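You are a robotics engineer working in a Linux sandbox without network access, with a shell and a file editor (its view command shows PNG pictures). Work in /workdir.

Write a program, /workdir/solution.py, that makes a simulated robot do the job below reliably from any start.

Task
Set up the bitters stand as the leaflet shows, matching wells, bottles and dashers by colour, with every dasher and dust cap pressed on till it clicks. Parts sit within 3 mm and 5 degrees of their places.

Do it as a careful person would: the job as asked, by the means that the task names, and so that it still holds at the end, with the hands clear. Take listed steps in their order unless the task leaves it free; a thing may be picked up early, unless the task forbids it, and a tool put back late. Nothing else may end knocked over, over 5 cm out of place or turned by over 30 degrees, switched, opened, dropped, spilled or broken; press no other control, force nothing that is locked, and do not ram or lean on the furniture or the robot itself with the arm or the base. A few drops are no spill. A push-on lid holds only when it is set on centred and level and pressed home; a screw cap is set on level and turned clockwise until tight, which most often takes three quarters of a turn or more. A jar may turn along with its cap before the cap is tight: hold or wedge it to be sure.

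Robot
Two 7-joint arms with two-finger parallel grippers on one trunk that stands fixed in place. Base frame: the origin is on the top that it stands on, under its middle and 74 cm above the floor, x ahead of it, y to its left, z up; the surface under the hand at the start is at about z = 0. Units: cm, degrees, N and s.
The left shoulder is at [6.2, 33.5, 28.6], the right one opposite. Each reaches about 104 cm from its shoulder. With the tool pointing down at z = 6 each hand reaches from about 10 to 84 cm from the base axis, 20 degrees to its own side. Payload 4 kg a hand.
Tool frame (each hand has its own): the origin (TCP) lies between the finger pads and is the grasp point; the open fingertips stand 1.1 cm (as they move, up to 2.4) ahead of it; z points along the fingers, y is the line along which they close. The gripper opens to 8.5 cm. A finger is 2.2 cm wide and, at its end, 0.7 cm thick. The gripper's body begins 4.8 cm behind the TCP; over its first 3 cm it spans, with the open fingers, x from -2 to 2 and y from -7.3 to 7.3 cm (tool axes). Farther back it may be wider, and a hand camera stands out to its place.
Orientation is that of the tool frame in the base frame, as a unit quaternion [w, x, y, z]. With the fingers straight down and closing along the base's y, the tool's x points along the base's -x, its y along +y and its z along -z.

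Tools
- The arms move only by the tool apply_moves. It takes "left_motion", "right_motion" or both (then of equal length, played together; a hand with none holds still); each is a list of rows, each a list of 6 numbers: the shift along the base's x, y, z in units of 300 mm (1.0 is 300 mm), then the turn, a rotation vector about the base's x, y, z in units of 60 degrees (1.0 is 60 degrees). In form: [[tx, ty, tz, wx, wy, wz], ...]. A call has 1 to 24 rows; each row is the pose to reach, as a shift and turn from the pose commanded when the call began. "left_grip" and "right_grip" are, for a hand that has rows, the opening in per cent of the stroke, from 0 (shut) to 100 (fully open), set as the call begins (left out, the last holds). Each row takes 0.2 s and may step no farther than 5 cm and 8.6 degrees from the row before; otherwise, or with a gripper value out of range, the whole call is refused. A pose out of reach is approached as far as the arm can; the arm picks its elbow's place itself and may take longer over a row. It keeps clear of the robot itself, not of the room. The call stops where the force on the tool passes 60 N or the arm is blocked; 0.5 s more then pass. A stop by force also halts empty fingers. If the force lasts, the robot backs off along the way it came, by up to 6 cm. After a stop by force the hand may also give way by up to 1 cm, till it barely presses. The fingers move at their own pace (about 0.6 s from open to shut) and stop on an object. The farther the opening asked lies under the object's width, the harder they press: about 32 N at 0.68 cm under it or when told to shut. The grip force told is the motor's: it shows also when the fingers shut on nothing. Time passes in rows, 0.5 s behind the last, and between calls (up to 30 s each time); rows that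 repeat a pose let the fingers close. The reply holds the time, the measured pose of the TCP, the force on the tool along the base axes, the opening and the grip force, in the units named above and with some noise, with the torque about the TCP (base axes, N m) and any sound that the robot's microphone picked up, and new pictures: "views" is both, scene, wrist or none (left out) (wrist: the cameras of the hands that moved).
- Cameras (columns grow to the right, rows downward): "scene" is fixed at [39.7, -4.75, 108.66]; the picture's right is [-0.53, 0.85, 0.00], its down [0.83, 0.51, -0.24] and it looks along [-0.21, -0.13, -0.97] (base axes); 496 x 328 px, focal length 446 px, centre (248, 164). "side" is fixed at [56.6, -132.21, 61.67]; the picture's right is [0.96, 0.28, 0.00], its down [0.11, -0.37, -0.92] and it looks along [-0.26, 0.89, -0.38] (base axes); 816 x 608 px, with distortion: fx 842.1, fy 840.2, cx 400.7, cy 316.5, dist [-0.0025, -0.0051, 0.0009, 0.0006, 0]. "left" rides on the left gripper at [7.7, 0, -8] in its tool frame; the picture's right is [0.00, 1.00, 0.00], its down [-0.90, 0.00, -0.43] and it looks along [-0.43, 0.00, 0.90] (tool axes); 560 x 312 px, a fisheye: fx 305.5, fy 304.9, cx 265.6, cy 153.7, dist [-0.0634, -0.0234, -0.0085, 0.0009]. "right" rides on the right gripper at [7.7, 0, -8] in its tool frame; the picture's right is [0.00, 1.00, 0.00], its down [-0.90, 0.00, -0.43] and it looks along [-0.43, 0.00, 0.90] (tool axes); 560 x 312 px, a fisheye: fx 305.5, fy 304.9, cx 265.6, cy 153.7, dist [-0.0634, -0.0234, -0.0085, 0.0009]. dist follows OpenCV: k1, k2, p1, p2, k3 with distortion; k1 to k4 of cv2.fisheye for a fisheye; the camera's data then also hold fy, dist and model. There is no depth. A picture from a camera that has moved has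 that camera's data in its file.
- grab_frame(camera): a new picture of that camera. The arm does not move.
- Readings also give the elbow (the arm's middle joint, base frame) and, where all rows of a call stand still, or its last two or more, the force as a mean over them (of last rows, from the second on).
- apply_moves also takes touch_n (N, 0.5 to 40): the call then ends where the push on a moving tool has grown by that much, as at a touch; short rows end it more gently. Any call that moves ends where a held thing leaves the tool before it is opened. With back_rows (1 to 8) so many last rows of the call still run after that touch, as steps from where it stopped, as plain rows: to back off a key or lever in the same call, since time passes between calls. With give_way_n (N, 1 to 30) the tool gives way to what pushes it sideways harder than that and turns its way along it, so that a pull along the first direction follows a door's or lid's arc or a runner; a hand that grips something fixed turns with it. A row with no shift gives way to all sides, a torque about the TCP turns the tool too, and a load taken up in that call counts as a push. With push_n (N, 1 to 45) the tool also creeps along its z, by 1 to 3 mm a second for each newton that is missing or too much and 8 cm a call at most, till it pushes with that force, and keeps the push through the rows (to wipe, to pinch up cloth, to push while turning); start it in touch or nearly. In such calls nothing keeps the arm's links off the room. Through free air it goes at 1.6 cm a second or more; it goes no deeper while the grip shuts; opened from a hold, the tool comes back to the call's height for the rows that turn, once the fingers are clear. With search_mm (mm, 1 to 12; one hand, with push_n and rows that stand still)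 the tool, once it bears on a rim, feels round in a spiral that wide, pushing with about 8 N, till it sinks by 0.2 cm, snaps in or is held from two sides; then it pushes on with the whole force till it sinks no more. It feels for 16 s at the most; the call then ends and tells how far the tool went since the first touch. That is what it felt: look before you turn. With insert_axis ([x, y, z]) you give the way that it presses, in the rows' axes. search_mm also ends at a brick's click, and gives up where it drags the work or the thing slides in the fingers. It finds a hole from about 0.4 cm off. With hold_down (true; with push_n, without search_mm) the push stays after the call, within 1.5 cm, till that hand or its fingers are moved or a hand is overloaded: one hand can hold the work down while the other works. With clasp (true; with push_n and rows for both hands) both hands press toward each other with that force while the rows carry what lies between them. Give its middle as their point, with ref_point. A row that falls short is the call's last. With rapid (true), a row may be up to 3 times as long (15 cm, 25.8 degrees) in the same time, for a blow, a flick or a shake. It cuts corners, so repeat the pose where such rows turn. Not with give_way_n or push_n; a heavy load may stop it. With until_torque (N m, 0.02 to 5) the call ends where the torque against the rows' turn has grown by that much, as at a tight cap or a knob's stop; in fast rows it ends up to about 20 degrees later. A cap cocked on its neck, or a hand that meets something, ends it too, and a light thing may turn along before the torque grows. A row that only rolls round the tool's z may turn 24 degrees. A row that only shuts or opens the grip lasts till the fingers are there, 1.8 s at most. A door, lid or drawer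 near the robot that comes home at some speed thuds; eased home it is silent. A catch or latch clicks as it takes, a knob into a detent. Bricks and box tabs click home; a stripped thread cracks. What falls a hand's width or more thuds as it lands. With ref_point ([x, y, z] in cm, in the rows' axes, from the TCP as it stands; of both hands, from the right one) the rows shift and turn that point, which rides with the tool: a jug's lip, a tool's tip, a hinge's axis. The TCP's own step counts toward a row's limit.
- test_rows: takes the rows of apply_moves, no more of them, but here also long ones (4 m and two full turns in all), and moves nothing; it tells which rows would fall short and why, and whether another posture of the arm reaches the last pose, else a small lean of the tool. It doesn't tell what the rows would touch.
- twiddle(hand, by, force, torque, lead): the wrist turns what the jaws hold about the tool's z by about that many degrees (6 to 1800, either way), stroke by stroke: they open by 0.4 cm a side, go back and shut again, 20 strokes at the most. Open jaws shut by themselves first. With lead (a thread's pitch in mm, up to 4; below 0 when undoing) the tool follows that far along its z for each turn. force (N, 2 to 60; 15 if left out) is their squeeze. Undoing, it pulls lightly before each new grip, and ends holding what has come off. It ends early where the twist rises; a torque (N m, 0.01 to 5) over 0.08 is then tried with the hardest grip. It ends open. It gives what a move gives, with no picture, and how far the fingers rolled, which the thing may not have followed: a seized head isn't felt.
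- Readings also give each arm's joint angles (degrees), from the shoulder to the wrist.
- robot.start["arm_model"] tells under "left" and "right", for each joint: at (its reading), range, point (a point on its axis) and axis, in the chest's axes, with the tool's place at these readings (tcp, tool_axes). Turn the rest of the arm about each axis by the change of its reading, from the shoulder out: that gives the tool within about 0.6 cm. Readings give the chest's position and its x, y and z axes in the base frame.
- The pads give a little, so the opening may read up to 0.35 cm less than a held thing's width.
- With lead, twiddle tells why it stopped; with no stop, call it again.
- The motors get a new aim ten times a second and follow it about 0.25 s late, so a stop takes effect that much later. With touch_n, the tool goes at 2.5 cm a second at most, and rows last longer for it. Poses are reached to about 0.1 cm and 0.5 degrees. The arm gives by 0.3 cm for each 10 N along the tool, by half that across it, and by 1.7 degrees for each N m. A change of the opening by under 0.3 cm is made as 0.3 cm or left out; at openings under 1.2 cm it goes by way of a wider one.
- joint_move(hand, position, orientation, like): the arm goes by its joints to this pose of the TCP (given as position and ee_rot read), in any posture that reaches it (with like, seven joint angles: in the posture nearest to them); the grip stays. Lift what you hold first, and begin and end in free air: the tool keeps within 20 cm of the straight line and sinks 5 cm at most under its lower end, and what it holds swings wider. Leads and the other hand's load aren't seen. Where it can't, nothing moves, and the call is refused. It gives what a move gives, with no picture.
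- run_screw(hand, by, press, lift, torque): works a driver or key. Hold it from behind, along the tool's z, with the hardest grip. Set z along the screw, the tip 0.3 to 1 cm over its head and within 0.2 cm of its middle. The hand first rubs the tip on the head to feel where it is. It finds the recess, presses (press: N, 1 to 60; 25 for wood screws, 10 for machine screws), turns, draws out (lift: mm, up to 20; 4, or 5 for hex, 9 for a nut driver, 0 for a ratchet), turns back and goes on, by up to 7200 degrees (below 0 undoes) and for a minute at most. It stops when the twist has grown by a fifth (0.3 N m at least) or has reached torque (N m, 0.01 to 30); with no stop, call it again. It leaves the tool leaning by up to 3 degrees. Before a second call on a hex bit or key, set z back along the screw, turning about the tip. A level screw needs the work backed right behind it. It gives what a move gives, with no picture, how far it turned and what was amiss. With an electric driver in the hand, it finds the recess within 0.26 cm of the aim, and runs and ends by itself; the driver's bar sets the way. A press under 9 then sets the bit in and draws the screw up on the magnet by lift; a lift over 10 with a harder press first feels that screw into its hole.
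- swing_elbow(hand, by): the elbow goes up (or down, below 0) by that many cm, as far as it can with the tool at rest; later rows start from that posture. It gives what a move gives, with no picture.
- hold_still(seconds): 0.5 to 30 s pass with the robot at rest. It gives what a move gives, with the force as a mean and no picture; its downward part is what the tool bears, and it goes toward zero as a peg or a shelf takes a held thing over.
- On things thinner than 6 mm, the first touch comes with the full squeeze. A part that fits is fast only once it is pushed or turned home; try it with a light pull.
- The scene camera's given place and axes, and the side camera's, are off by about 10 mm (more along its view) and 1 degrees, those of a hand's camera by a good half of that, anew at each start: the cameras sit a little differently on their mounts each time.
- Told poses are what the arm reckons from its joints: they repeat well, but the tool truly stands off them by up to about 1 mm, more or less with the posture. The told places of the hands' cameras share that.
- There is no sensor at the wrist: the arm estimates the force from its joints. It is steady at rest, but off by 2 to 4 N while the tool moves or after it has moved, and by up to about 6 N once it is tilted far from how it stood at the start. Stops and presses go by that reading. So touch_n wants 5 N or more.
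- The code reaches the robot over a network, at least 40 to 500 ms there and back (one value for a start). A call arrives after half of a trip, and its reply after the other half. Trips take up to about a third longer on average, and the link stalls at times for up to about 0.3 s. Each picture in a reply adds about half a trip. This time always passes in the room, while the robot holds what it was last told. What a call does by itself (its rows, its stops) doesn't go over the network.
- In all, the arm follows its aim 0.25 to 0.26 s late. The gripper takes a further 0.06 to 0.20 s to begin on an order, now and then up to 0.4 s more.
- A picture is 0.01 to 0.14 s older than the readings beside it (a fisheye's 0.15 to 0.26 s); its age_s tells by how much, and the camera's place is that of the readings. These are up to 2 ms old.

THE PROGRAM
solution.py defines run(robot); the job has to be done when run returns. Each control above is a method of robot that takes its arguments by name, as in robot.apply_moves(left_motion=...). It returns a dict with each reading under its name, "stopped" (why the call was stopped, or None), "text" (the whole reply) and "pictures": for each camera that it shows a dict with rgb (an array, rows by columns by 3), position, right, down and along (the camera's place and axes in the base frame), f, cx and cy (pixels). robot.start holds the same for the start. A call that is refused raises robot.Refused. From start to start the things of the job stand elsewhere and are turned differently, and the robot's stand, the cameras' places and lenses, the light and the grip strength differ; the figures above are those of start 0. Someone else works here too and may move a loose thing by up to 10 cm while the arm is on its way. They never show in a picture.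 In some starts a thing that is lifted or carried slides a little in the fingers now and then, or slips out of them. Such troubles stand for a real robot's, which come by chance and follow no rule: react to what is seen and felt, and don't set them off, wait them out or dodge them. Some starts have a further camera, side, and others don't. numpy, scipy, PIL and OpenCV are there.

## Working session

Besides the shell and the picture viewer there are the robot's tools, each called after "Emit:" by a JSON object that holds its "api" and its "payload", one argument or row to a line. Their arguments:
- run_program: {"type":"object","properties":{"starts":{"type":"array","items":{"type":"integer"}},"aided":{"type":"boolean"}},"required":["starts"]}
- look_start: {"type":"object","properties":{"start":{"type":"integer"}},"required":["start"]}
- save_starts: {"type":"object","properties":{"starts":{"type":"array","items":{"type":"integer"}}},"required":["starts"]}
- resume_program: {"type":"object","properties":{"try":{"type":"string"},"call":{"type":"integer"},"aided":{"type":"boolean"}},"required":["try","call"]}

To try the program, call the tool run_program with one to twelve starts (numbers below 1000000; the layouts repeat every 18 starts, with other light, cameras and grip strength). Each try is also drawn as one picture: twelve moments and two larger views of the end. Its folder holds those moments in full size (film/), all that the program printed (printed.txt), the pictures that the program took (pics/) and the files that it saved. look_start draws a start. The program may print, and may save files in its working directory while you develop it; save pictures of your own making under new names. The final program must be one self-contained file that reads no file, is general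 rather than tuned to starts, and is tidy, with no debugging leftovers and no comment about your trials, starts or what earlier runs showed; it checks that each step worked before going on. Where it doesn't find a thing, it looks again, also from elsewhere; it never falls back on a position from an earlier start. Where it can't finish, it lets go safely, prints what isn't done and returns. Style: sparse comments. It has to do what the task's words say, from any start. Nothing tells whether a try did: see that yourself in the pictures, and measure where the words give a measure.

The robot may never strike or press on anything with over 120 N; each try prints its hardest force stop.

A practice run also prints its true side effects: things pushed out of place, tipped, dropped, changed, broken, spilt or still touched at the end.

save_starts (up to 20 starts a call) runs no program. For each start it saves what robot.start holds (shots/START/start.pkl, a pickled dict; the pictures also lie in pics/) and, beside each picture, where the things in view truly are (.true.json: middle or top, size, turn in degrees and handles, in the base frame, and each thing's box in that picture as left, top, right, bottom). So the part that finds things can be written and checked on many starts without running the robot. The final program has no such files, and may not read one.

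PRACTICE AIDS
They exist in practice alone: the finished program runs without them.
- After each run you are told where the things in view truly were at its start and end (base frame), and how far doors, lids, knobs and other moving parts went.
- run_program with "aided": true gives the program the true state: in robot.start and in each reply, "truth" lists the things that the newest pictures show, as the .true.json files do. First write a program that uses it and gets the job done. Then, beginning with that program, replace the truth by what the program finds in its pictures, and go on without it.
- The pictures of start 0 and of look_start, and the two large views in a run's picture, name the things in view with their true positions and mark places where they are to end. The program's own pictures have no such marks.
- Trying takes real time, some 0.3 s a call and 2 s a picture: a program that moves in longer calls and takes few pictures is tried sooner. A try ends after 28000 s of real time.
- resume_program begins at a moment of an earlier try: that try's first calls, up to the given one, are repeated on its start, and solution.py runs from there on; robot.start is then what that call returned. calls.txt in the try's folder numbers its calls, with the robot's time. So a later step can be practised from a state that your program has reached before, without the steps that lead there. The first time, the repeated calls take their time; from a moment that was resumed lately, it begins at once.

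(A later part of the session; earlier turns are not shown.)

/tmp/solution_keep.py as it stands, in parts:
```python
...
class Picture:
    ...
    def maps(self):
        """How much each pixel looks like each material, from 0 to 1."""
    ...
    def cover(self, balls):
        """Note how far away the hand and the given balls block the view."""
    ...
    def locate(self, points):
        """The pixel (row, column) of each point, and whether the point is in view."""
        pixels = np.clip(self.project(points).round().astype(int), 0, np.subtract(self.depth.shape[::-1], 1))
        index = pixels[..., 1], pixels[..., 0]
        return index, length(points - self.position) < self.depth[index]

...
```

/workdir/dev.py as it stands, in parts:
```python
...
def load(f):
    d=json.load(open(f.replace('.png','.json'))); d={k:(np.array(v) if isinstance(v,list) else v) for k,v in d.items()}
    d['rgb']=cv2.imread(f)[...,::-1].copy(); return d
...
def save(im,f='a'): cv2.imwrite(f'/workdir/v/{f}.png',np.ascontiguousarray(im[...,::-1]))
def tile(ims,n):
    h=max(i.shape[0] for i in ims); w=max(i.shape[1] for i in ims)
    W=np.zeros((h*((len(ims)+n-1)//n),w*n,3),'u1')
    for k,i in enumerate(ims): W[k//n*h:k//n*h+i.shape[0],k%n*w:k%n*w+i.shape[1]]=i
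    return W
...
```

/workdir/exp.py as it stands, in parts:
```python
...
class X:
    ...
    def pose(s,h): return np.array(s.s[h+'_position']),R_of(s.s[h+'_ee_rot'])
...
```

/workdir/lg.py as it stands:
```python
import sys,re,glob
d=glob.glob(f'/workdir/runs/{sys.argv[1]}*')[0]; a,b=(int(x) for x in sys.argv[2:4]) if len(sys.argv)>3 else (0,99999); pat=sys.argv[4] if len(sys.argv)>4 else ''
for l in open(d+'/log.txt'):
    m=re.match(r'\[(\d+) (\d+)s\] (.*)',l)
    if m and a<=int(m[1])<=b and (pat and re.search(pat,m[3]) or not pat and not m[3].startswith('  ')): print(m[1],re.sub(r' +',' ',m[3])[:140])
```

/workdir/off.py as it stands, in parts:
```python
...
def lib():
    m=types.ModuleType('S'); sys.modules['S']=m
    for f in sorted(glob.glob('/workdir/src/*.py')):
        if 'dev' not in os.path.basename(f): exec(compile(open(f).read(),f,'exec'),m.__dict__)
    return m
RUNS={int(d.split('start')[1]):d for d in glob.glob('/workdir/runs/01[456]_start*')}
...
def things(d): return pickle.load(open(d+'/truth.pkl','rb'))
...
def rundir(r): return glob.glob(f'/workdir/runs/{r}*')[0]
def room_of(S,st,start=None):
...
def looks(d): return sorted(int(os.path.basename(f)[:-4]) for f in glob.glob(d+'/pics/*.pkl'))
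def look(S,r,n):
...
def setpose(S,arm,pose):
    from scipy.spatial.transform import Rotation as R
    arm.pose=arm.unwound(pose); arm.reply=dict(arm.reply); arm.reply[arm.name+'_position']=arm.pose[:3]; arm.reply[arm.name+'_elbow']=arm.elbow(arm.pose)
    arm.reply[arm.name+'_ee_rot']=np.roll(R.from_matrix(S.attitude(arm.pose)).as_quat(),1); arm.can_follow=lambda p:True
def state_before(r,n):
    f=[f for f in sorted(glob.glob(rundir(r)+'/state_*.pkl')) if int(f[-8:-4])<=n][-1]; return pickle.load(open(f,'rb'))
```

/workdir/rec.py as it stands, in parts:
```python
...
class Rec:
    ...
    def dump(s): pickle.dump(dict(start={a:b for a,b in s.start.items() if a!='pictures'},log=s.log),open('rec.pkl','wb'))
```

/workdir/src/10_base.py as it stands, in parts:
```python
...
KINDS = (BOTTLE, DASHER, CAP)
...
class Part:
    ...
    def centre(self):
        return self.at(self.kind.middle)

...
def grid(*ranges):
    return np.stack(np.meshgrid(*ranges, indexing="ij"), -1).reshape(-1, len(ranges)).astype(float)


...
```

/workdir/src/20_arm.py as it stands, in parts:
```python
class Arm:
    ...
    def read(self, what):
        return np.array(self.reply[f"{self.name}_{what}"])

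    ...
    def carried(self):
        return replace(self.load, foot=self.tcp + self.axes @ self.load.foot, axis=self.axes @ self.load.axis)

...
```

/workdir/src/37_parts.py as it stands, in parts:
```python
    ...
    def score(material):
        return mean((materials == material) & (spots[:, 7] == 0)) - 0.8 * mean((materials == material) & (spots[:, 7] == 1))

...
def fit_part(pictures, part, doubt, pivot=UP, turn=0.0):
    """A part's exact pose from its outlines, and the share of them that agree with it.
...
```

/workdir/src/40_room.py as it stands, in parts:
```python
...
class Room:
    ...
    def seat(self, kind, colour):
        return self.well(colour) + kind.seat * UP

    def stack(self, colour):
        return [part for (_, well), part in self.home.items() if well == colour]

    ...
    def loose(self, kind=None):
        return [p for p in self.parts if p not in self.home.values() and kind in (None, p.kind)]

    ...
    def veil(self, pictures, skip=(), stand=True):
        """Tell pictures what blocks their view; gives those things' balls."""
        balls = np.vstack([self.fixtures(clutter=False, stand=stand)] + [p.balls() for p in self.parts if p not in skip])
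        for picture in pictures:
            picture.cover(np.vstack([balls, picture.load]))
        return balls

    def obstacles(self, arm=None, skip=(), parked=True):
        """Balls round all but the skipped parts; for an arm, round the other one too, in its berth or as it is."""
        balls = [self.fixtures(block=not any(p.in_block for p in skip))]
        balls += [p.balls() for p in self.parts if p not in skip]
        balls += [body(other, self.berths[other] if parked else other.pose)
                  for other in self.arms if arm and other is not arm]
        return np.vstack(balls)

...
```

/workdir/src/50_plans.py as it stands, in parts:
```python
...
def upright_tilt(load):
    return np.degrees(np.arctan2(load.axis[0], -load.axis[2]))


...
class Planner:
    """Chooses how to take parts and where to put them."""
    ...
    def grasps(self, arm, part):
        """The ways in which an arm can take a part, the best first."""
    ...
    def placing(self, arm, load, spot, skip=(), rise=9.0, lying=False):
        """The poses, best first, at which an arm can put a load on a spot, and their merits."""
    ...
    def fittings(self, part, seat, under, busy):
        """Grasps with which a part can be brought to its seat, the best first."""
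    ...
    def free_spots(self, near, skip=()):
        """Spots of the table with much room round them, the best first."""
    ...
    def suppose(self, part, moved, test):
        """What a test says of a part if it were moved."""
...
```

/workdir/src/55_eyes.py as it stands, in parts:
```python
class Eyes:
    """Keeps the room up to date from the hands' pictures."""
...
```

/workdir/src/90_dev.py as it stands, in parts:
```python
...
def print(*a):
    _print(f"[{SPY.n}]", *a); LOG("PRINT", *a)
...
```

View /workdir/v/a.png

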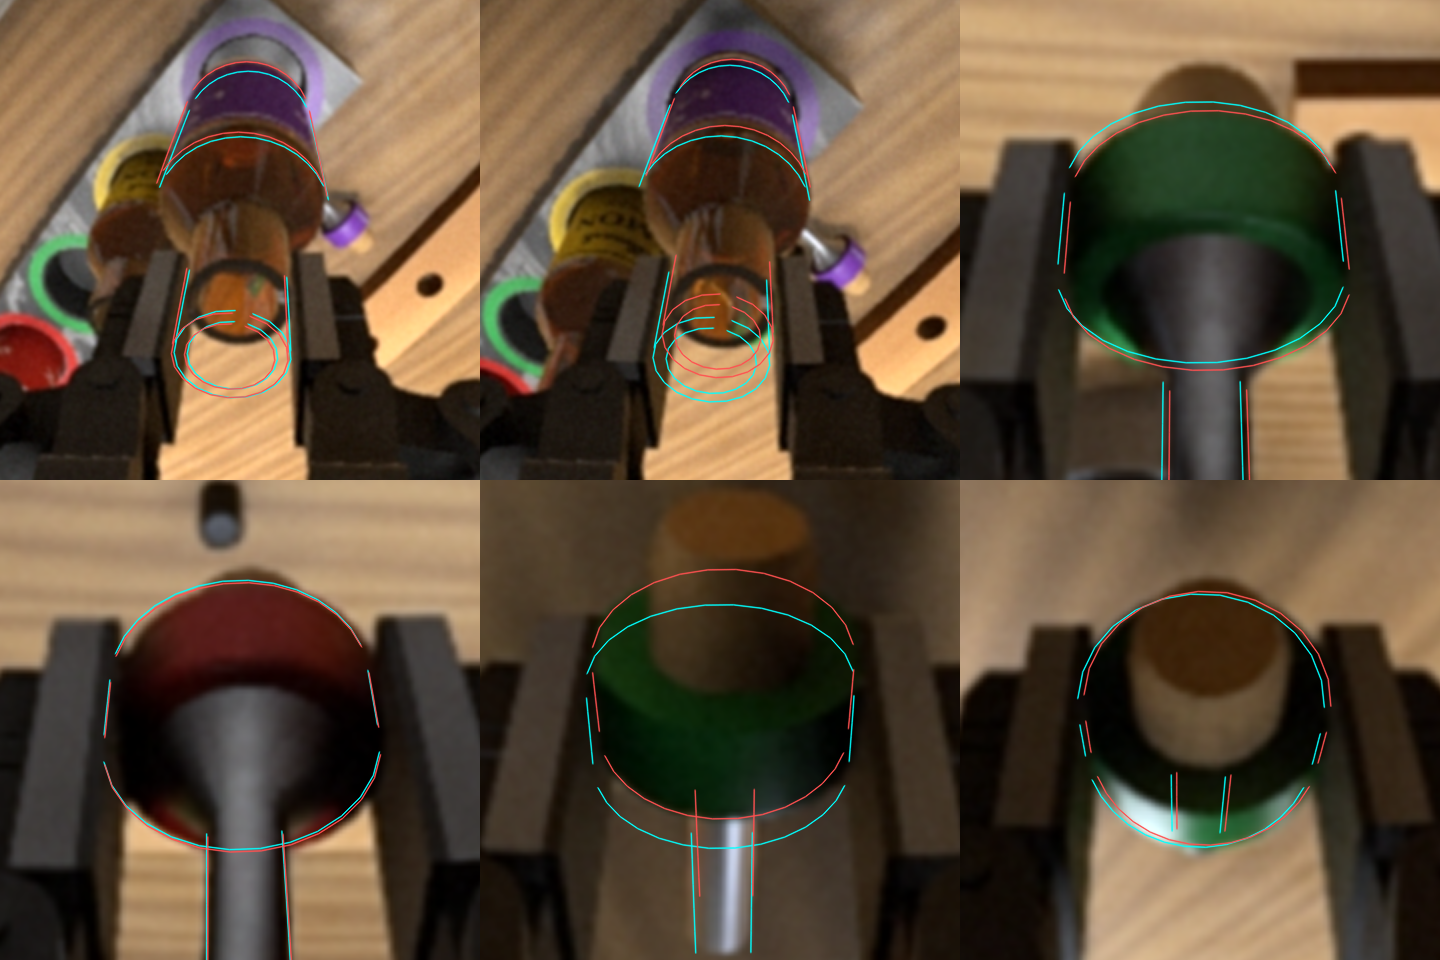

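```bash
cd /workdir && python3 lg.py 028_start48 265 290 "shift|pick|PRINT"; cat > /tmp/b5.py <<'E'
from off import *
S=lib()
ims=[]
for r,n,spot in (('028_start43',316,[9,-13,0]),('028_start43',393,[18,5,0]),('028_start48',288,None)):
    p,room=look(S,r,n)
    if spot is None: spot=np.r_[p.arm.carried().centre[:2],0]
    room.veil([p])
    pts=np.array(spot)+S.grid(np.arange(-3,3.1,.5),np.arange(-3,3.1,.5),[0])
    idx,seen=p.locate(pts); w=p.maps['wood'][idx]
    im=np.clip(p.rgb*1.3,0,255).astype('u1').copy()
    hsv=cv2.cvtColor(p.rgb,cv2.COLOR_RGB2HSV)[idx][seen&(w<.2)]
    print(n,seen.sum(),(w[seen]<.2).sum(),np.percentile(hsv,[10,50,90],axis=0).round(2).tolist())
    for v,u,s,x in zip(*idx,seen,w):
        if s: cv2.circle(im,(int(u),int(v)),1,(0,255,0) if x>=.2 else (255,0,0),-1)
    ims.append(im)
save(tile(ims,2))
E
./py /tmp/b5.py
```

```text
270 shift red dasher [ 21. -11. 0.] 255.0
275 pick red dasher left [ 25.2 -32.7 3. 176.5 0. ] 4.8 6.4
288 PRINT Setback: the spot for the red dasher is not free.
316 149 99 [[24.67, 0.53, 19.57], [29.32, 0.69, 28.05], [32.41, 0.78, 41.84]]
393 135 79 [[23.2, 0.32, 28.72], [27.51, 0.55, 36.93], [30.76, 0.71, 47.53]]
288 98 43 [[27.6, 0.44, 32.33], [32.14, 0.63, 40.0], [33.69, 0.73, 44.17]]
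```

View /workdir/v/a.png

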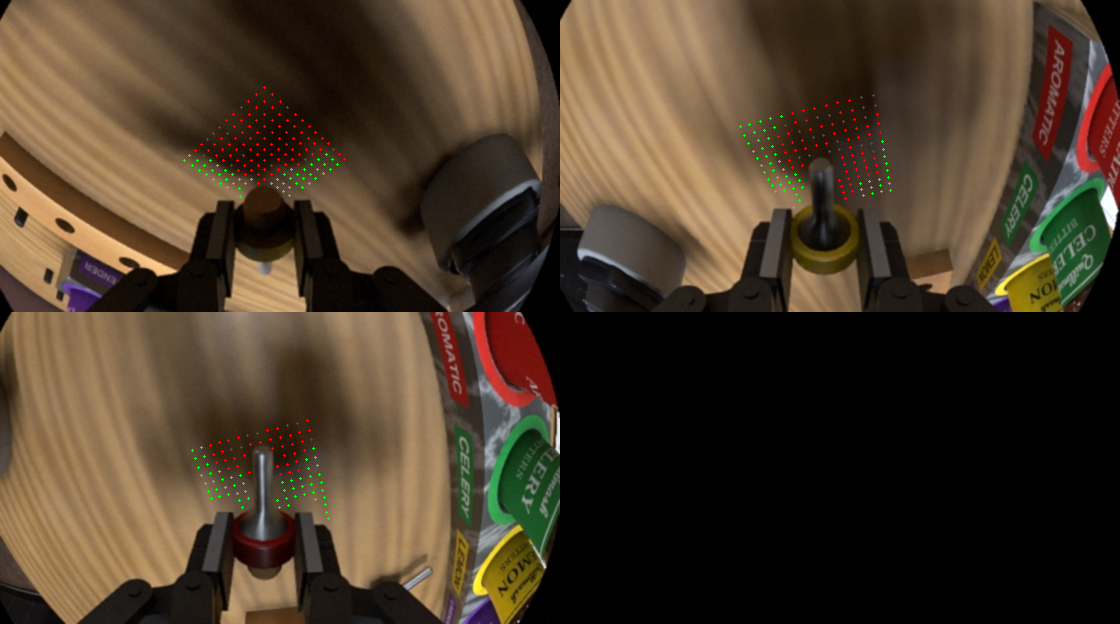

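```bash
cd /workdir && cat > /tmp/b6.py <<'E'
from off import *
import itertools
S=lib()
st=state_before('028_start43',485); room,arms=room_of(S,st)
for a in arms: setpose(S,a,room.berths[a])
P=S.Planner(room)
print(room.stand,room.block,room.wall,len(room.bare))
for p in room.loose(): print(p,p.foot,p.axis)
part=room.loose(S.DASHER)[0]
for a in arms:
    for g in P.grasps(a,part): print(a.name,g.pose,round(g.merit,1),round(S.upright_tilt(g.load)))
spots=list(itertools.islice(P.free_spots(part.centre,[part]),12))
G=[g for a in arms for g in P.grasps(a,part) if abs(S.upright_tilt(g.load))<62]
for s in spots:
    print(s,[(g.arm.name[0],int(g.pose[4]),len(P.placing(g.arm,g.load,s,[part])[0])) for g in G], len(P.suppose(part,S.replace(part,foot=s,axis=S.UP),lambda m:P.fittings(m,room.seat(S.DASHER,'yellow'),room.stack('yellow'),None))))
im=np.zeros((700,500,3),'u1')
def px(p): return (int(350-p[1]*5),int(450-p[0]*5))
im=np.zeros((520,700,3),'u1')
for b in room.bare: cv2.circle(im,px(b),2,(0,90,0),-1)
for b in room.obstacles():
    if b[2]<30: cv2.circle(im,px(b),int(b[3]*5),(200,200,200),1)
for s in spots: cv2.circle(im,px(s),5,(255,0,0),-1)
save(im)
E
./py /tmp/b6.py
```

```text
[ 31.68  -3.36 265.76] [ 22.4 -16.9  90. ] (array([1.  , 0.05, 0.  ]), np.float64(74.74971626204596)) 3352
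black dust cap [ 43.74 -19.29  -0.02] [0. 0. 1.]
black dust cap [ 38.94 -14.07  -0.02] [0. 0. 1.]
black dust cap [ 28.61 -24.37  -0.01] [0. 0. 1.]
black dust cap [ 51.56 -16.19  -0.03] [0. 0. 1.]
yellow dasher [28.54 20.15  1.35] [0.26 0.97 0.  ]
left [ 28.93  21.61   2.99 255.21  15.  ] 6.2 105
left [ 29.35  23.2    2.67 255.21 -45.  ] 6.1 45
left [ 29.26  22.86   2.83 255.21 -30.  ] 6.0 60
left [ 28.93  21.61   2.99  75.21 -15.  ] 5.4 -105
left [ 28.93  21.61   2.99  75.21 -15.  ] 5.0 -105
left [ 28.93  21.61   2.99  75.21 -15.  ] 4.7 -105
left [ 28.82  21.22   2.83  75.21 -30.  ] 3.7 -120
left [ 28.82  21.22   2.83  75.21 -30.  ] 3.3 -120
left [ 28.82  21.22   2.83  75.21 -30.  ] 3.0 -120
right [ 29.04  22.04   3.05 255.21   0.  ] 6.9 90
right [ 28.93  21.61   2.99 255.21  15.  ] 6.3 105
right [ 29.15  22.46   2.99 255.21 -15.  ] 6.0 75
[29. 22.  0.] [('l', -45, 0), ('l', -30, 0)] 110
[22. 19.  0.] [('l', -45, 0), ('l', -30, 0)] 105
[18. 11.  0.] [('l', -45, 0), ('l', -30, 0)] 119
[23. 26.  0.] [('l', -45, 0), ('l', -30, 0)] 95
[29. 30.  0.] [('l', -45, 0), ('l', -30, 0)] 103
[15. 18.  0.] [('l', -45, 0), ('l', -30, 0)] 116
[19.  4.  0.] [('l', -45, 0), ('l', -30, 0)] 157
[10. 13.  0.] [('l', -45, 0), ('l', -30, 0)] 81
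[22. 33.  0.] [('l', -45, 0), ('l', -30, 0)] 67
[28. 37.  0.] [('l', -45, 0), ('l', -30, 0)] 48
[ 5. 18.  0.] [('l', -45, 0), ('l', -30, 0)] 61
[21. 40.  0.] [('l', -45, 0), ('l', -30, 0)] 20
```

View /workdir/v/a.png

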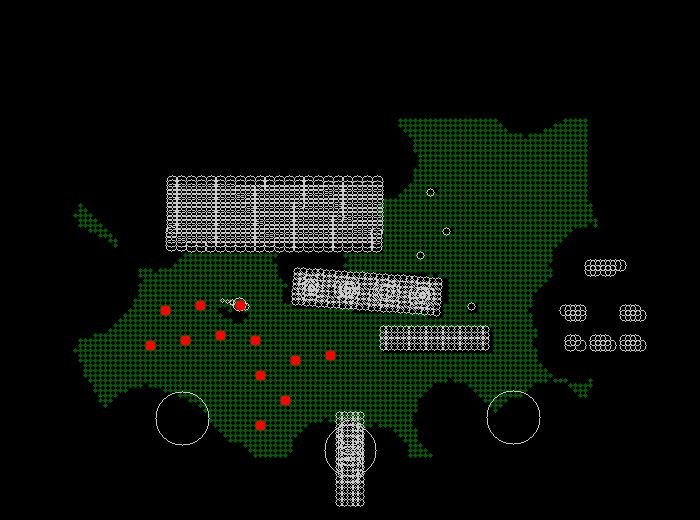

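```bash
cd /workdir && cat > /tmp/b7.py <<'E'
# presence measures on recorded re-surveys
from off import *
import re
S=lib()
for r in sys.argv[1:]:
    d=rundir(r); L=open(d+'/log.txt').read().splitlines(); lk=looks(d)
    last=None; home=None
    for l in L:
        m=re.match(r'\[(\d+) \d+s\] (.*)',l)
        if not m: continue
        n=int(m[1])
        if 'Setback' in m[2]: last=n
        if m[2].startswith('stock') and last:
            ns=[k for k in lk if last<k<=n]
            P=[look(S,r,k)[0] for k in ns]
            if home is None or 1: 
                room=look(S,r,[k for k in lk if k<=last][-1])[1]
            e=S.Eyes(None,room); out=[]
            room.parts=list(room.home.values())
            for c in S.COLOURS:
                st=room.stack(c)
                for tag,part in ([('+',st[-1])] if st else [])+[('-',S.Part(k,'black' if k is S.CAP else c,room.seat(k,c))) for k in S.KINDS[len(st):][:1]]:
                    sc=e.score(P,part); ag=S.fit_part(P,part,[.15,.15,.08])[1]
                    out.append(f"{tag}{part.kind.name[:3]} {sc:.2f}/{ag:.2f}")
            print(r,n,len(P),' '.join(out),flush=True)
E
(./py /tmp/b7.py 028_start50 028_start38 028_start48 022_start40 > /tmp/o1 &  ./py /tmp/b7.py 028_start43 028_start53 022_start42 022_start49 022_start50 > /tmp/o2; wait); cat /tmp/o1 /tmp/o2
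```

```text
028_start50 353 9 +das 0.80/0.81 -dus 0.20/0.33 +das 0.84/0.69 -dus 0.28/0.26 +bot 0.47/0.56 -das 0.03/0.29 +das 0.88/0.80 -dus 0.21/0.25
028_start50 387 8 +das 0.80/0.80 -dus 0.32/0.19 +das 0.75/0.76 -dus 0.35/0.25 +bot 0.35/0.60 -das 0.03/0.29 +das 0.85/0.81 -dus 0.22/0.34
028_start50 416 6 +das 0.77/0.83 -dus 0.13/0.30 +das 0.75/0.75 -dus 0.35/0.26 +bot 0.08/0.67 -das -0.09/0.33 +das 0.78/0.73 -dus 0.37/0.23
028_start50 434 10 +das 0.77/0.83 -dus 0.13/0.30 +das 0.75/0.75 -dus 0.35/0.26 +bot 0.08/0.67 -das -0.09/0.33 +das 0.79/0.74 -dus 0.37/0.23
028_start50 472 20 +das 0.74/0.67 -dus 0.08/0.26 +das 0.78/0.67 -dus 0.33/0.20 +bot 0.38/0.58 -das -0.03/0.29 +das 0.85/0.79 -dus 0.33/0.23
028_start50 513 10 +das 0.70/0.71 -dus -0.13/0.23 +das 0.82/0.67 -dus 0.30/0.28 -bot 0.49/0.64 +das 0.89/0.84 -dus 0.21/0.33
028_start38 348 10 +bot 0.46/0.55 -das -0.08/0.25 +das 0.83/0.59 -dus 0.26/0.18 +bot 0.48/0.53 -das 0.02/0.23 +bot 0.48/0.36 -das 0.80/0.70
028_start48 343 12 +bot 0.56/0.71 -das 0.03/0.27 +bot 0.62/0.60 -das 0.05/0.32 +das 0.80/0.67 -dus 0.01/0.33 +das 0.82/0.77 -dus 0.20/0.26
028_start43 376 12 +das 0.84/0.79 -dus 0.15/0.26 +das 0.86/0.79 -dus 0.23/0.31 +bot 0.56/0.61 -das -0.02/0.27 +das 0.86/0.80 -dus 0.18/0.34
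028_start43 461 6 +das 0.73/0.80 -dus 0.10/0.29 +das 0.80/0.77 -dus 0.24/0.19 +bot 0.38/0.63 -das -0.03/0.34 +das 0.89/0.88 -dus 0.31/0.26
028_start43 716 6 +das 0.74/0.85 -dus 0.12/0.29 +das 0.00/0.00 -dus 0.00/0.00 +bot 0.45/0.80 -das 0.00/0.34 +das 0.80/0.89 -dus 0.10/0.26
028_start43 754 16 +das 0.81/0.75 -dus 0.16/0.22 +das 0.82/0.78 -dus 0.18/0.22 +bot 0.39/0.65 -das 0.02/0.30 +das 0.86/0.73 -dus 0.22/0.28
028_start53 237 6 +bot 0.61/0.68 -das 0.01/0.35 -bot -0.31/0.23 +bot 0.27/0.59 -das -0.02/0.40 +bot 0.40/0.56 -das -0.02/0.36
028_start53 264 12 +bot 0.58/0.66 -das 0.01/0.36 -bot -0.31/0.22 +bot 0.31/0.56 -das -0.00/0.31 +bot 0.47/0.57 -das -0.01/0.30
028_start53 642 5 +dus 0.73/0.90 +dus 0.83/0.88 +dus 0.71/0.80 +das 0.84/0.85 -dus 0.18/0.32
028_start53 675 5 +dus 0.46/0.92 +dus 0.83/0.96 +dus 0.74/0.95 +das 0.83/0.64 -dus 0.15/0.40
```

```bash
cd /workdir && cat > /tmp/b8.py <<'E'
from off import *
import re
T={s%18:[np.array(t['centre'][:2]) for t in things(d) if t['name']=='dust cap'] for s,d in RUNS.items()}
rows=[]
for d in sorted(glob.glob('/workdir/runs/02[2-9]*')):
    s=int(d.split('start')[1])%18
    if not os.path.exists(d+'/log.txt'): continue
    for l in open(d+'/log.txt'):
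        m=re.match(r"\[(\d+) \d+s\] +dust cap black \[(.*?)\] (.*)",l)
        if m:
            xy=np.array(m[2].split(),float); ok=min(np.linalg.norm(xy-t) for t in T[s])<1.5
            for z,a,b in re.findall(r"(-?[\d.]+): ([\d.]+) ([\d.]+)",m[3]):
                rows.append((ok,abs(float(z))<.3,float(a),float(b),d.split('/')[-1],m[1],xy))
im=np.full((520,1040,3),255,'u1')
for ok,up,a,b,*_ in rows:
    cv2.circle(im,(int(a*500)+(0 if up else 520),510-int(b*500)),3,(0,150,0) if ok else (255,0,0),-1)
for o in (0,520):
  for k in range(11): cv2.line(im,(o+k*50,0),(o+k*50,520),(200,200,200)); cv2.line(im,(o,510-k*50),(o+500,510-k*50),(200,200,200))
save(im)
for r in rows:
    if r[1] and (not r[0] and r[3]>.6 or r[0] and r[3]<.75): print(r)
E
./py /tmp/b8.py
```

```text
(np.False_, True, 0.31, 0.75, '022_start37', '360', array([ 22.4, -43.6]))
(np.False_, True, 0.31, 0.76, '022_start38', '170', array([ 22.4, -53.6]))
(np.False_, True, 0.3, 0.84, '022_start40', '87', array([ 22.4, -43.2]))
(np.False_, True, 0.57, 0.67, '022_start42', '86', array([ -9.2, -36.8]))
(np.False_, True, 0.49, 0.68, '022_start42', '339', array([40.4, 18.4]))
(np.False_, True, 0.34, 0.82, '022_start43', '128', array([ 22.4, -43.6]))
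(np.False_, True, 0.58, 0.65, '022_start48', '149', array([ 36.4, -67.6]))
(np.False_, True, 0.68, 0.61, '022_start49', '313', array([44.8,  0.8]))
(np.False_, True, 0.73, 0.82, '022_start49', '486', array([26., -2.]))
(np.False_, True, 0.57, 0.75, '022_start51', '238', array([ 36.4, -57.6]))
(np.False_, True, 0.4, 0.78, '022_start51', '238', array([ 70.4, -30. ]))
(np.True_, True, 0.71, 0.71, '022_start53', '82', array([54.4, -2.8]))
(np.False_, True, 0.37, 0.71, '028_start38', '348', array([ 22.4, -53.2]))
(np.False_, True, 0.31, 0.82, '028_start41', '110', array([ 22.4, -43.6]))
(np.False_, True, 0.33, 0.84, '028_start43', '376', array([ 22.4, -43.6]))
(np.False_, True, 0.35, 0.81, '028_start43', '716', array([ 22.4, -43.2]))
(np.False_, True, 0.51, 0.61, '028_start43', '716', array([ 34.8, -16.4]))
(np.False_, True, 0.33, 0.83, '028_start43', '754', array([ 22.4, -43.6]))
(np.False_, True, 0.34, 0.81, '028_start44', '110', array([ 22.4, -53.6]))
(np.False_, True, 0.31, 0.84, '028_start48', '343', array([ 22.4, -63.2]))
(np.False_, True, 0.59, 0.64, '028_start48', '343', array([ 36.4, -67.6]))
(np.False_, True, 0.31, 0.68, '028_start50', '387', array([ 17.2, -38. ]))
(np.False_, True, 0.65, 0.61, '028_start50', '387', array([ 31.6, -42.8]))
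(np.False_, True, 0.55, 0.69, '028_start50', '472', array([36. , 13.2]))
(np.False_, True, 0.35, 0.93, '028_start50', '472', array([-4., 38.]))
(np.False_, True, 0.55, 0.76, '028_start50', '472', array([36. ,  5.2]))
(np.True_, True, 0.76, 0.73, '028_start53', '121', array([54.8, -2.8]))
(np.False_, True, 0.45, 0.77, '028_start53', '642', array([34.,  8.]))
(np.False_, True, 0.52, 0.7, '028_start53', '675', array([45.2,  8.8]))
```

View /workdir/v/a.png

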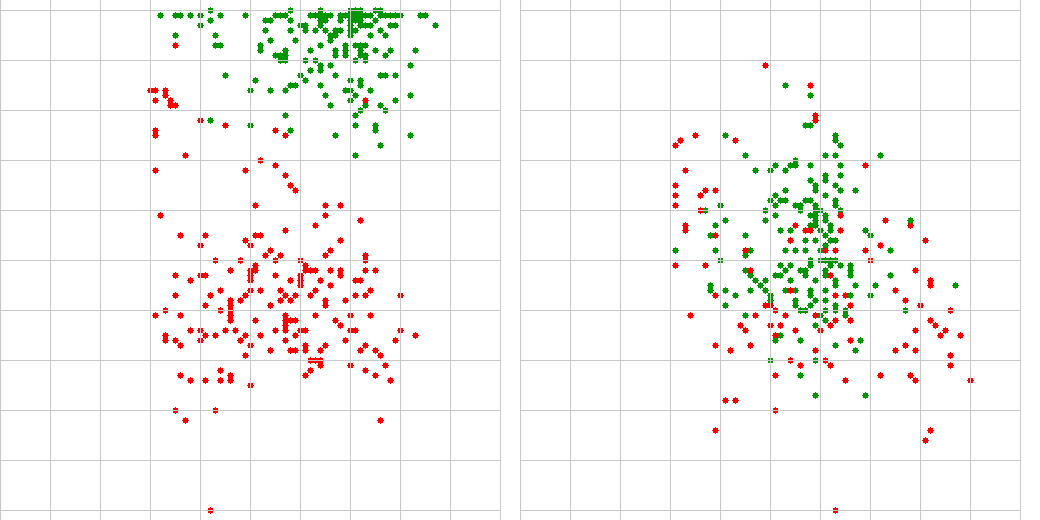

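```bash
cd /workdir
cat > /tmp/b9.py <<'E'
import re,glob,numpy as np
R={}
for d in sorted(glob.glob('/workdir/runs/02[2-9]*')):
    try: L=open(d+'/log.txt').read().splitlines()
    except: continue
    for l in L:
        m=re.match(r'\[(\d+) \d+s\] track \w+ ([a-z ]+?) \[(.*?)\] (\S+) (\S+)',l)
        if m: R.setdefault(m[2],[]).append((float(m[4])+float(m[5]),float(m[4]),float(m[5]),d.split('/')[-1],m[1]))
for k,v in R.items():
    print(k,len(v)); print('  ',[(x[1],x[2],x[3][2:]+':'+x[4]) for x in sorted(v)[:16]])
E
python3 /tmp/b9.py
cat > /tmp/c1.py <<'E'
from off import *
import re
S=lib()
def best(p,part,doubt):
    slides=np.arange(0,2.5 if part.kind is S.BOTTLE else 1.3,0.3)
    return [S.fit_part([p],S.replace(part,foot=part.foot-s*S.UP),[.08,.08,doubt if s else .08]) for s in slides]
out=[]
for r in sys.argv[1:]:
    d=rundir(r); first=True
    for l in open(d+'/log.txt'):
        if ' pick ' in l: first=True
        m=re.match(r'\[(\d+) \d+s\] load',l)
        if m and first:
            first=False
            p,room=look(S,r,int(m[1])); p.cover(np.zeros((0,4))); part=p.arm.carried()
            row=[]
            for true in (0,0.45,0.9)+((1.7,) if part.kind is S.BOTTLE else ()):
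                bel=S.replace(part,foot=part.foot+true*S.UP); F=best(p,bel,.15)
                row.append((true,[(f.foot-part.foot,a) for f,a in F]))
            out.append((r,int(m[1]),part.kind.name,row))
pickle.dump(out,open('/tmp/c1_%s.pkl'%sys.argv[1],'wb'))
E
time (./py /tmp/c1.py 028_start36 028_start38 028_start40 028_start41 028_start43 & ./py /tmp/c1.py 028_start44 028_start46 028_start48 028_start50 028_start53; wait)
```

```text
bottle 363
   [(0.15, 0.17, '2_start48:112'), (0.12, 0.21, '2_start42:110'), (0.09, 0.26, '2_start43:92'), (0.1, 0.26, '2_start51:133'), (0.11, 0.25, '2_start38:134'), (0.13, 0.36, '2_start43:196'), (0.2, 0.59, '8_start41:267'), (0.24, 0.64, '8_start41:292'), (0.21, 0.69, '8_start40:232'), (0.15, 0.76, '8_start53:457'), (0.21, 0.72, '8_start48:381'), (0.34, 0.6, '8_start36:233'), (0.3, 0.65, '8_start41:321'), (0.38, 0.57, '8_start53:169'), (0.27, 0.69, '8_start48:383'), (0.35, 0.61, '8_start41:222')]
dasher 401
   [(0.28, 0.33, '8_start43:685'), (0.67, 0.0, '2_start49:281'), (0.3, 0.38, '8_start50:313'), (0.56, 0.32, '8_start48:405'), (0.42, 0.51, '8_start53:391'), (0.48, 0.6, '8_start43:665'), (0.51, 0.6, '8_start53:484'), (0.6, 0.51, '8_start44:303'), (0.73, 0.38, '8_start48:402'), (0.72, 0.42, '2_start48:290'), (0.48, 0.68, '8_start43:307'), (0.54, 0.62, '8_start48:352'), (0.49, 0.69, '8_start40:315'), (0.61, 0.57, '8_start41:312'), (0.39, 0.79, '8_start43:887'), (0.43, 0.76, '8_start48:279')]
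dust cap 163
   [(0.81, 0.0, '2_start53:510'), (0.83, 0.0, '2_start37:324'), (0.83, 0.0, '2_start40:352'), (0.33, 0.69, '8_start53:537'), (0.34, 0.74, '8_start36:371'), (0.33, 0.78, '8_start36:396'), (0.34, 0.78, '8_start43:915'), (0.31, 0.9, '8_start40:411'), (0.49, 0.73, '8_start38:454'), (0.46, 0.81, '8_start38:426'), (0.45, 0.86, '8_start43:965'), (0.62, 0.77, '8_start40:364'), (0.68, 0.71, '8_start38:500'), (0.65, 0.75, '8_start46:408'), (0.51, 0.91, '8_start40:393'), (0.65, 0.77, '8_start43:992')]
real	1m32.040s
user	2m50.236s
sys	0m0.496s
```

```bash
cd /workdir && cat > /tmp/c2.py <<'E'
import pickle,glob,numpy as np
np.set_printoptions(precision=2,suppress=True,linewidth=200)
D=[x for f in glob.glob('/tmp/c1_*.pkl') for x in pickle.load(open(f,'rb'))]
for margin in (0.0,0.05,0.1,0.15):
  print('margin',margin)
  for kind in ('bottle','dasher','dust cap'):
    res={}
    for r,n,k,row in D:
        if k!=kind or (r,n)==('028_start53',185): continue
        for true,F in row:
            i=np.argmax([a-margin*(j>0) for j,(d,a) in enumerate(F)])
            res.setdefault(true,[]).append((abs(F[i][0][2]),np.hypot(*F[i][0][:2]),r,n))
    print('  ',kind,{t:(len(v),int(sum(x[0]>.25 for x in v)),float(round(max(x[0] for x in v),2)),float(round(np.percentile([x[1] for x in v],90),2))) for t,v in res.items()})
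for r,n,k,row in D:
    if (r,n)==('028_start53',185): print([(d.round(1).tolist(),round(float(a),2)) for d,a in row[0][1]])
E
python3 /tmp/c2.py
```

```text
margin 0.0
   bottle {0: (39, 0, 0.21, 0.11), 0.45: (39, 1, 0.3, 0.11), 0.9: (39, 3, 0.83, 0.11), 1.7: (39, 3, 0.73, 0.12)}
   dasher {0: (65, 7, 0.84, 0.13), 0.45: (65, 8, 0.71, 0.13), 0.9: (65, 8, 0.63, 0.12)}
   dust cap {0: (36, 0, 0.21, 0.13), 0.45: (36, 2, 0.32, 0.11), 0.9: (36, 0, 0.21, 0.11)}
margin 0.05
   bottle {0: (39, 0, 0.13, 0.11), 0.45: (39, 6, 0.44, 0.12), 0.9: (39, 3, 0.83, 0.11), 1.7: (39, 3, 0.73, 0.12)}
   dasher {0: (65, 7, 0.84, 0.12), 0.45: (65, 15, 0.71, 0.14), 0.9: (65, 8, 0.63, 0.12)}
   dust cap {0: (36, 0, 0.19, 0.12), 0.45: (36, 2, 0.32, 0.11), 0.9: (36, 0, 0.21, 0.11)}
margin 0.1
   bottle {0: (39, 0, 0.13, 0.1), 0.45: (39, 8, 0.44, 0.12), 0.9: (39, 5, 0.94, 0.11), 1.7: (39, 3, 0.73, 0.12)}
   dasher {0: (65, 3, 0.53, 0.12), 0.45: (65, 18, 0.71, 0.15), 0.9: (65, 9, 0.93, 0.12)}
   dust cap {0: (36, 0, 0.11, 0.11), 0.45: (36, 4, 0.33, 0.11), 0.9: (36, 0, 0.21, 0.11)}
margin 0.15
   bottle {0: (39, 0, 0.13, 0.1), 0.45: (39, 16, 0.52, 0.12), 0.9: (39, 6, 0.94, 0.11), 1.7: (39, 3, 0.73, 0.12)}
   dasher {0: (65, 2, 0.39, 0.12), 0.45: (65, 23, 0.71, 0.15), 0.9: (65, 10, 0.93, 0.12)}
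   dust cap {0: (36, 0, 0.11, 0.11), 0.45: (36, 6, 0.44, 0.12), 0.9: (36, 0, 0.21, 0.11)}
[([-0.0, 0.1, 0.0], 0.33), ([0.0, 0.1, -0.4], 0.35), ([0.1, 0.1, -0.5], 0.44), ([0.1, 0.2, -1.0], 0.49), ([-0.0, 0.1, -1.4], 0.59), ([0.1, -0.0, -1.7], 0.47), ([0.0, -0.0, -1.8], 0.5), ([-0.0, -0.1, -1.8], 0.58), ([-0.1, 0.0, -2.2], 0.37)]
```

```bash
cd /workdir && cat > /tmp/c3.py <<'E'
import pickle,glob,numpy as np,re
np.set_printoptions(precision=2,suppress=True,linewidth=200)
D=[x for f in glob.glob('/tmp/c1_*.pkl') for x in pickle.load(open(f,'rb'))]
def pick(r,n):
    o=None
    for l in open(f'/workdir/runs/{r}/log.txt'):
        m=re.match(r'\[(\d+) \d+s\] pick .*\[(.*?)\]',l)
        if m and int(m[1])<n: o=m[2].split()
    return o[2],o[4]
for r,n,k,row in D:
    bad=[]
    for true,F in row:
        i=np.argmax([a-.05*(j>0) for j,(d,a) in enumerate(F)])
        if abs(F[i][0][2])>.33: bad.append((true,round(float(F[i][0][2]),2),[round(float(a),2) for d,a in F]))
    if bad: print(r[4:],n,k,pick(r,n),*bad[:2])
E
python3 /tmp/c3.py
```

```text
start44 224 dasher ('3.6', '0.') (0.45, 0.38, [0.75, 0.69, 0.76, 0.39, 0.38])
start44 251 dasher ('3.6', '0.') (0.45, 0.34, [0.69, 0.69, 0.72, 0.41, 0.39])
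start44 314 dasher ('2.8', '-30.') (0, -0.36, [0.48, 0.5, 0.55, 0.44, 0.21]) (0.45, -0.44, [0.19, 0.52, 0.52, 0.5, 0.53])
start46 186 bottle ('13.6', '0.') (0.9, 0.56, [0.27, 0.59, 0.53, 0.55, 0.49, 0.38, 0.39, 0.38, 0.32]) (1.7, 0.62, [0.39, 0.4, 0.36, 0.6, 0.55, 0.53, 0.54, 0.54, 0.39])
start48 361 dasher ('2.7', '-45.') (0, -0.58, [0.41, 0.47, 0.49, 0.44, 0.41]) (0.45, 0.46, [0.51, 0.43, 0.5, 0.47, 0.51])
start48 381 dasher ('3.6', '0.') (0.45, 0.33, [0.53, 0.53, 0.56, 0.47, 0.36])
start48 413 dasher ('3.1', '0.') (0, -0.39, [0.25, 0.45, 0.45, 0.27, 0.29]) (0.45, -0.36, [0.19, 0.26, 0.53, 0.45, 0.33])
start48 443 dasher ('2.7', '-45.') (0, -0.84, [0.63, 0.63, 0.61, 0.68, 0.6])
start50 203 bottle ('13.5', '-30.') (0.45, 0.44, [0.56, 0.58, 0.5, 0.38, 0.32, 0.28, 0.26, 0.25, 0.27])
start53 185 bottle ('13.6', '0.') (0, -1.42, [0.33, 0.35, 0.44, 0.49, 0.59, 0.47, 0.5, 0.58, 0.37]) (0.45, -1.46, [0.35, 0.29, 0.32, 0.38, 0.47, 0.44, 0.59, 0.51, 0.55])
start53 401 dasher ('2.7', '-45.') (0, -0.39, [0.28, 0.35, 0.35, 0.26, 0.14])
start53 495 dasher ('2.7', '-45.') (0, -0.35, [0.49, 0.73, 0.4, 0.41, 0.38]) (0.45, -0.47, [0.59, 0.44, 0.61, 0.73, 0.37])
start38 232 dasher ('3.6', '-15.') (0, -0.53, [0.41, 0.36, 0.53, 0.26, 0.32]) (0.45, -0.51, [0.3, 0.45, 0.41, 0.5, 0.26])
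start40 207 bottle ('13.6', '0.') (0.45, 0.4, [0.72, 0.74, 0.76, 0.49, 0.51, 0.42, 0.4, 0.4, 0.39])
start41 124 bottle ('13.6', '0.') (1.7, 0.73, [0.27, 0.4, 0.51, 0.57, 0.54, 0.56, 0.57, 0.4, 0.43])
start41 197 bottle ('13.5', '-30.') (0.9, 0.83, [0.73, 0.43, 0.47, 0.64, 0.38, 0.42, 0.23, 0.3, 0.28])
start43 521 dasher ('3.', '15.') (0.45, 0.38, [0.68, 0.68, 0.71, 0.24, 0.27])
start43 805 dasher ('3.', '15.') (0.9, 0.34, [0.37, 0.71, 0.61, 0.61, 0.68])
start43 874 dasher ('2.7', '-45.') (0.45, -0.71, [0.36, 0.44, 0.48, 0.48, 0.52]) (0.9, -0.38, [0.26, 0.44, 0.4, 0.44, 0.52])
```

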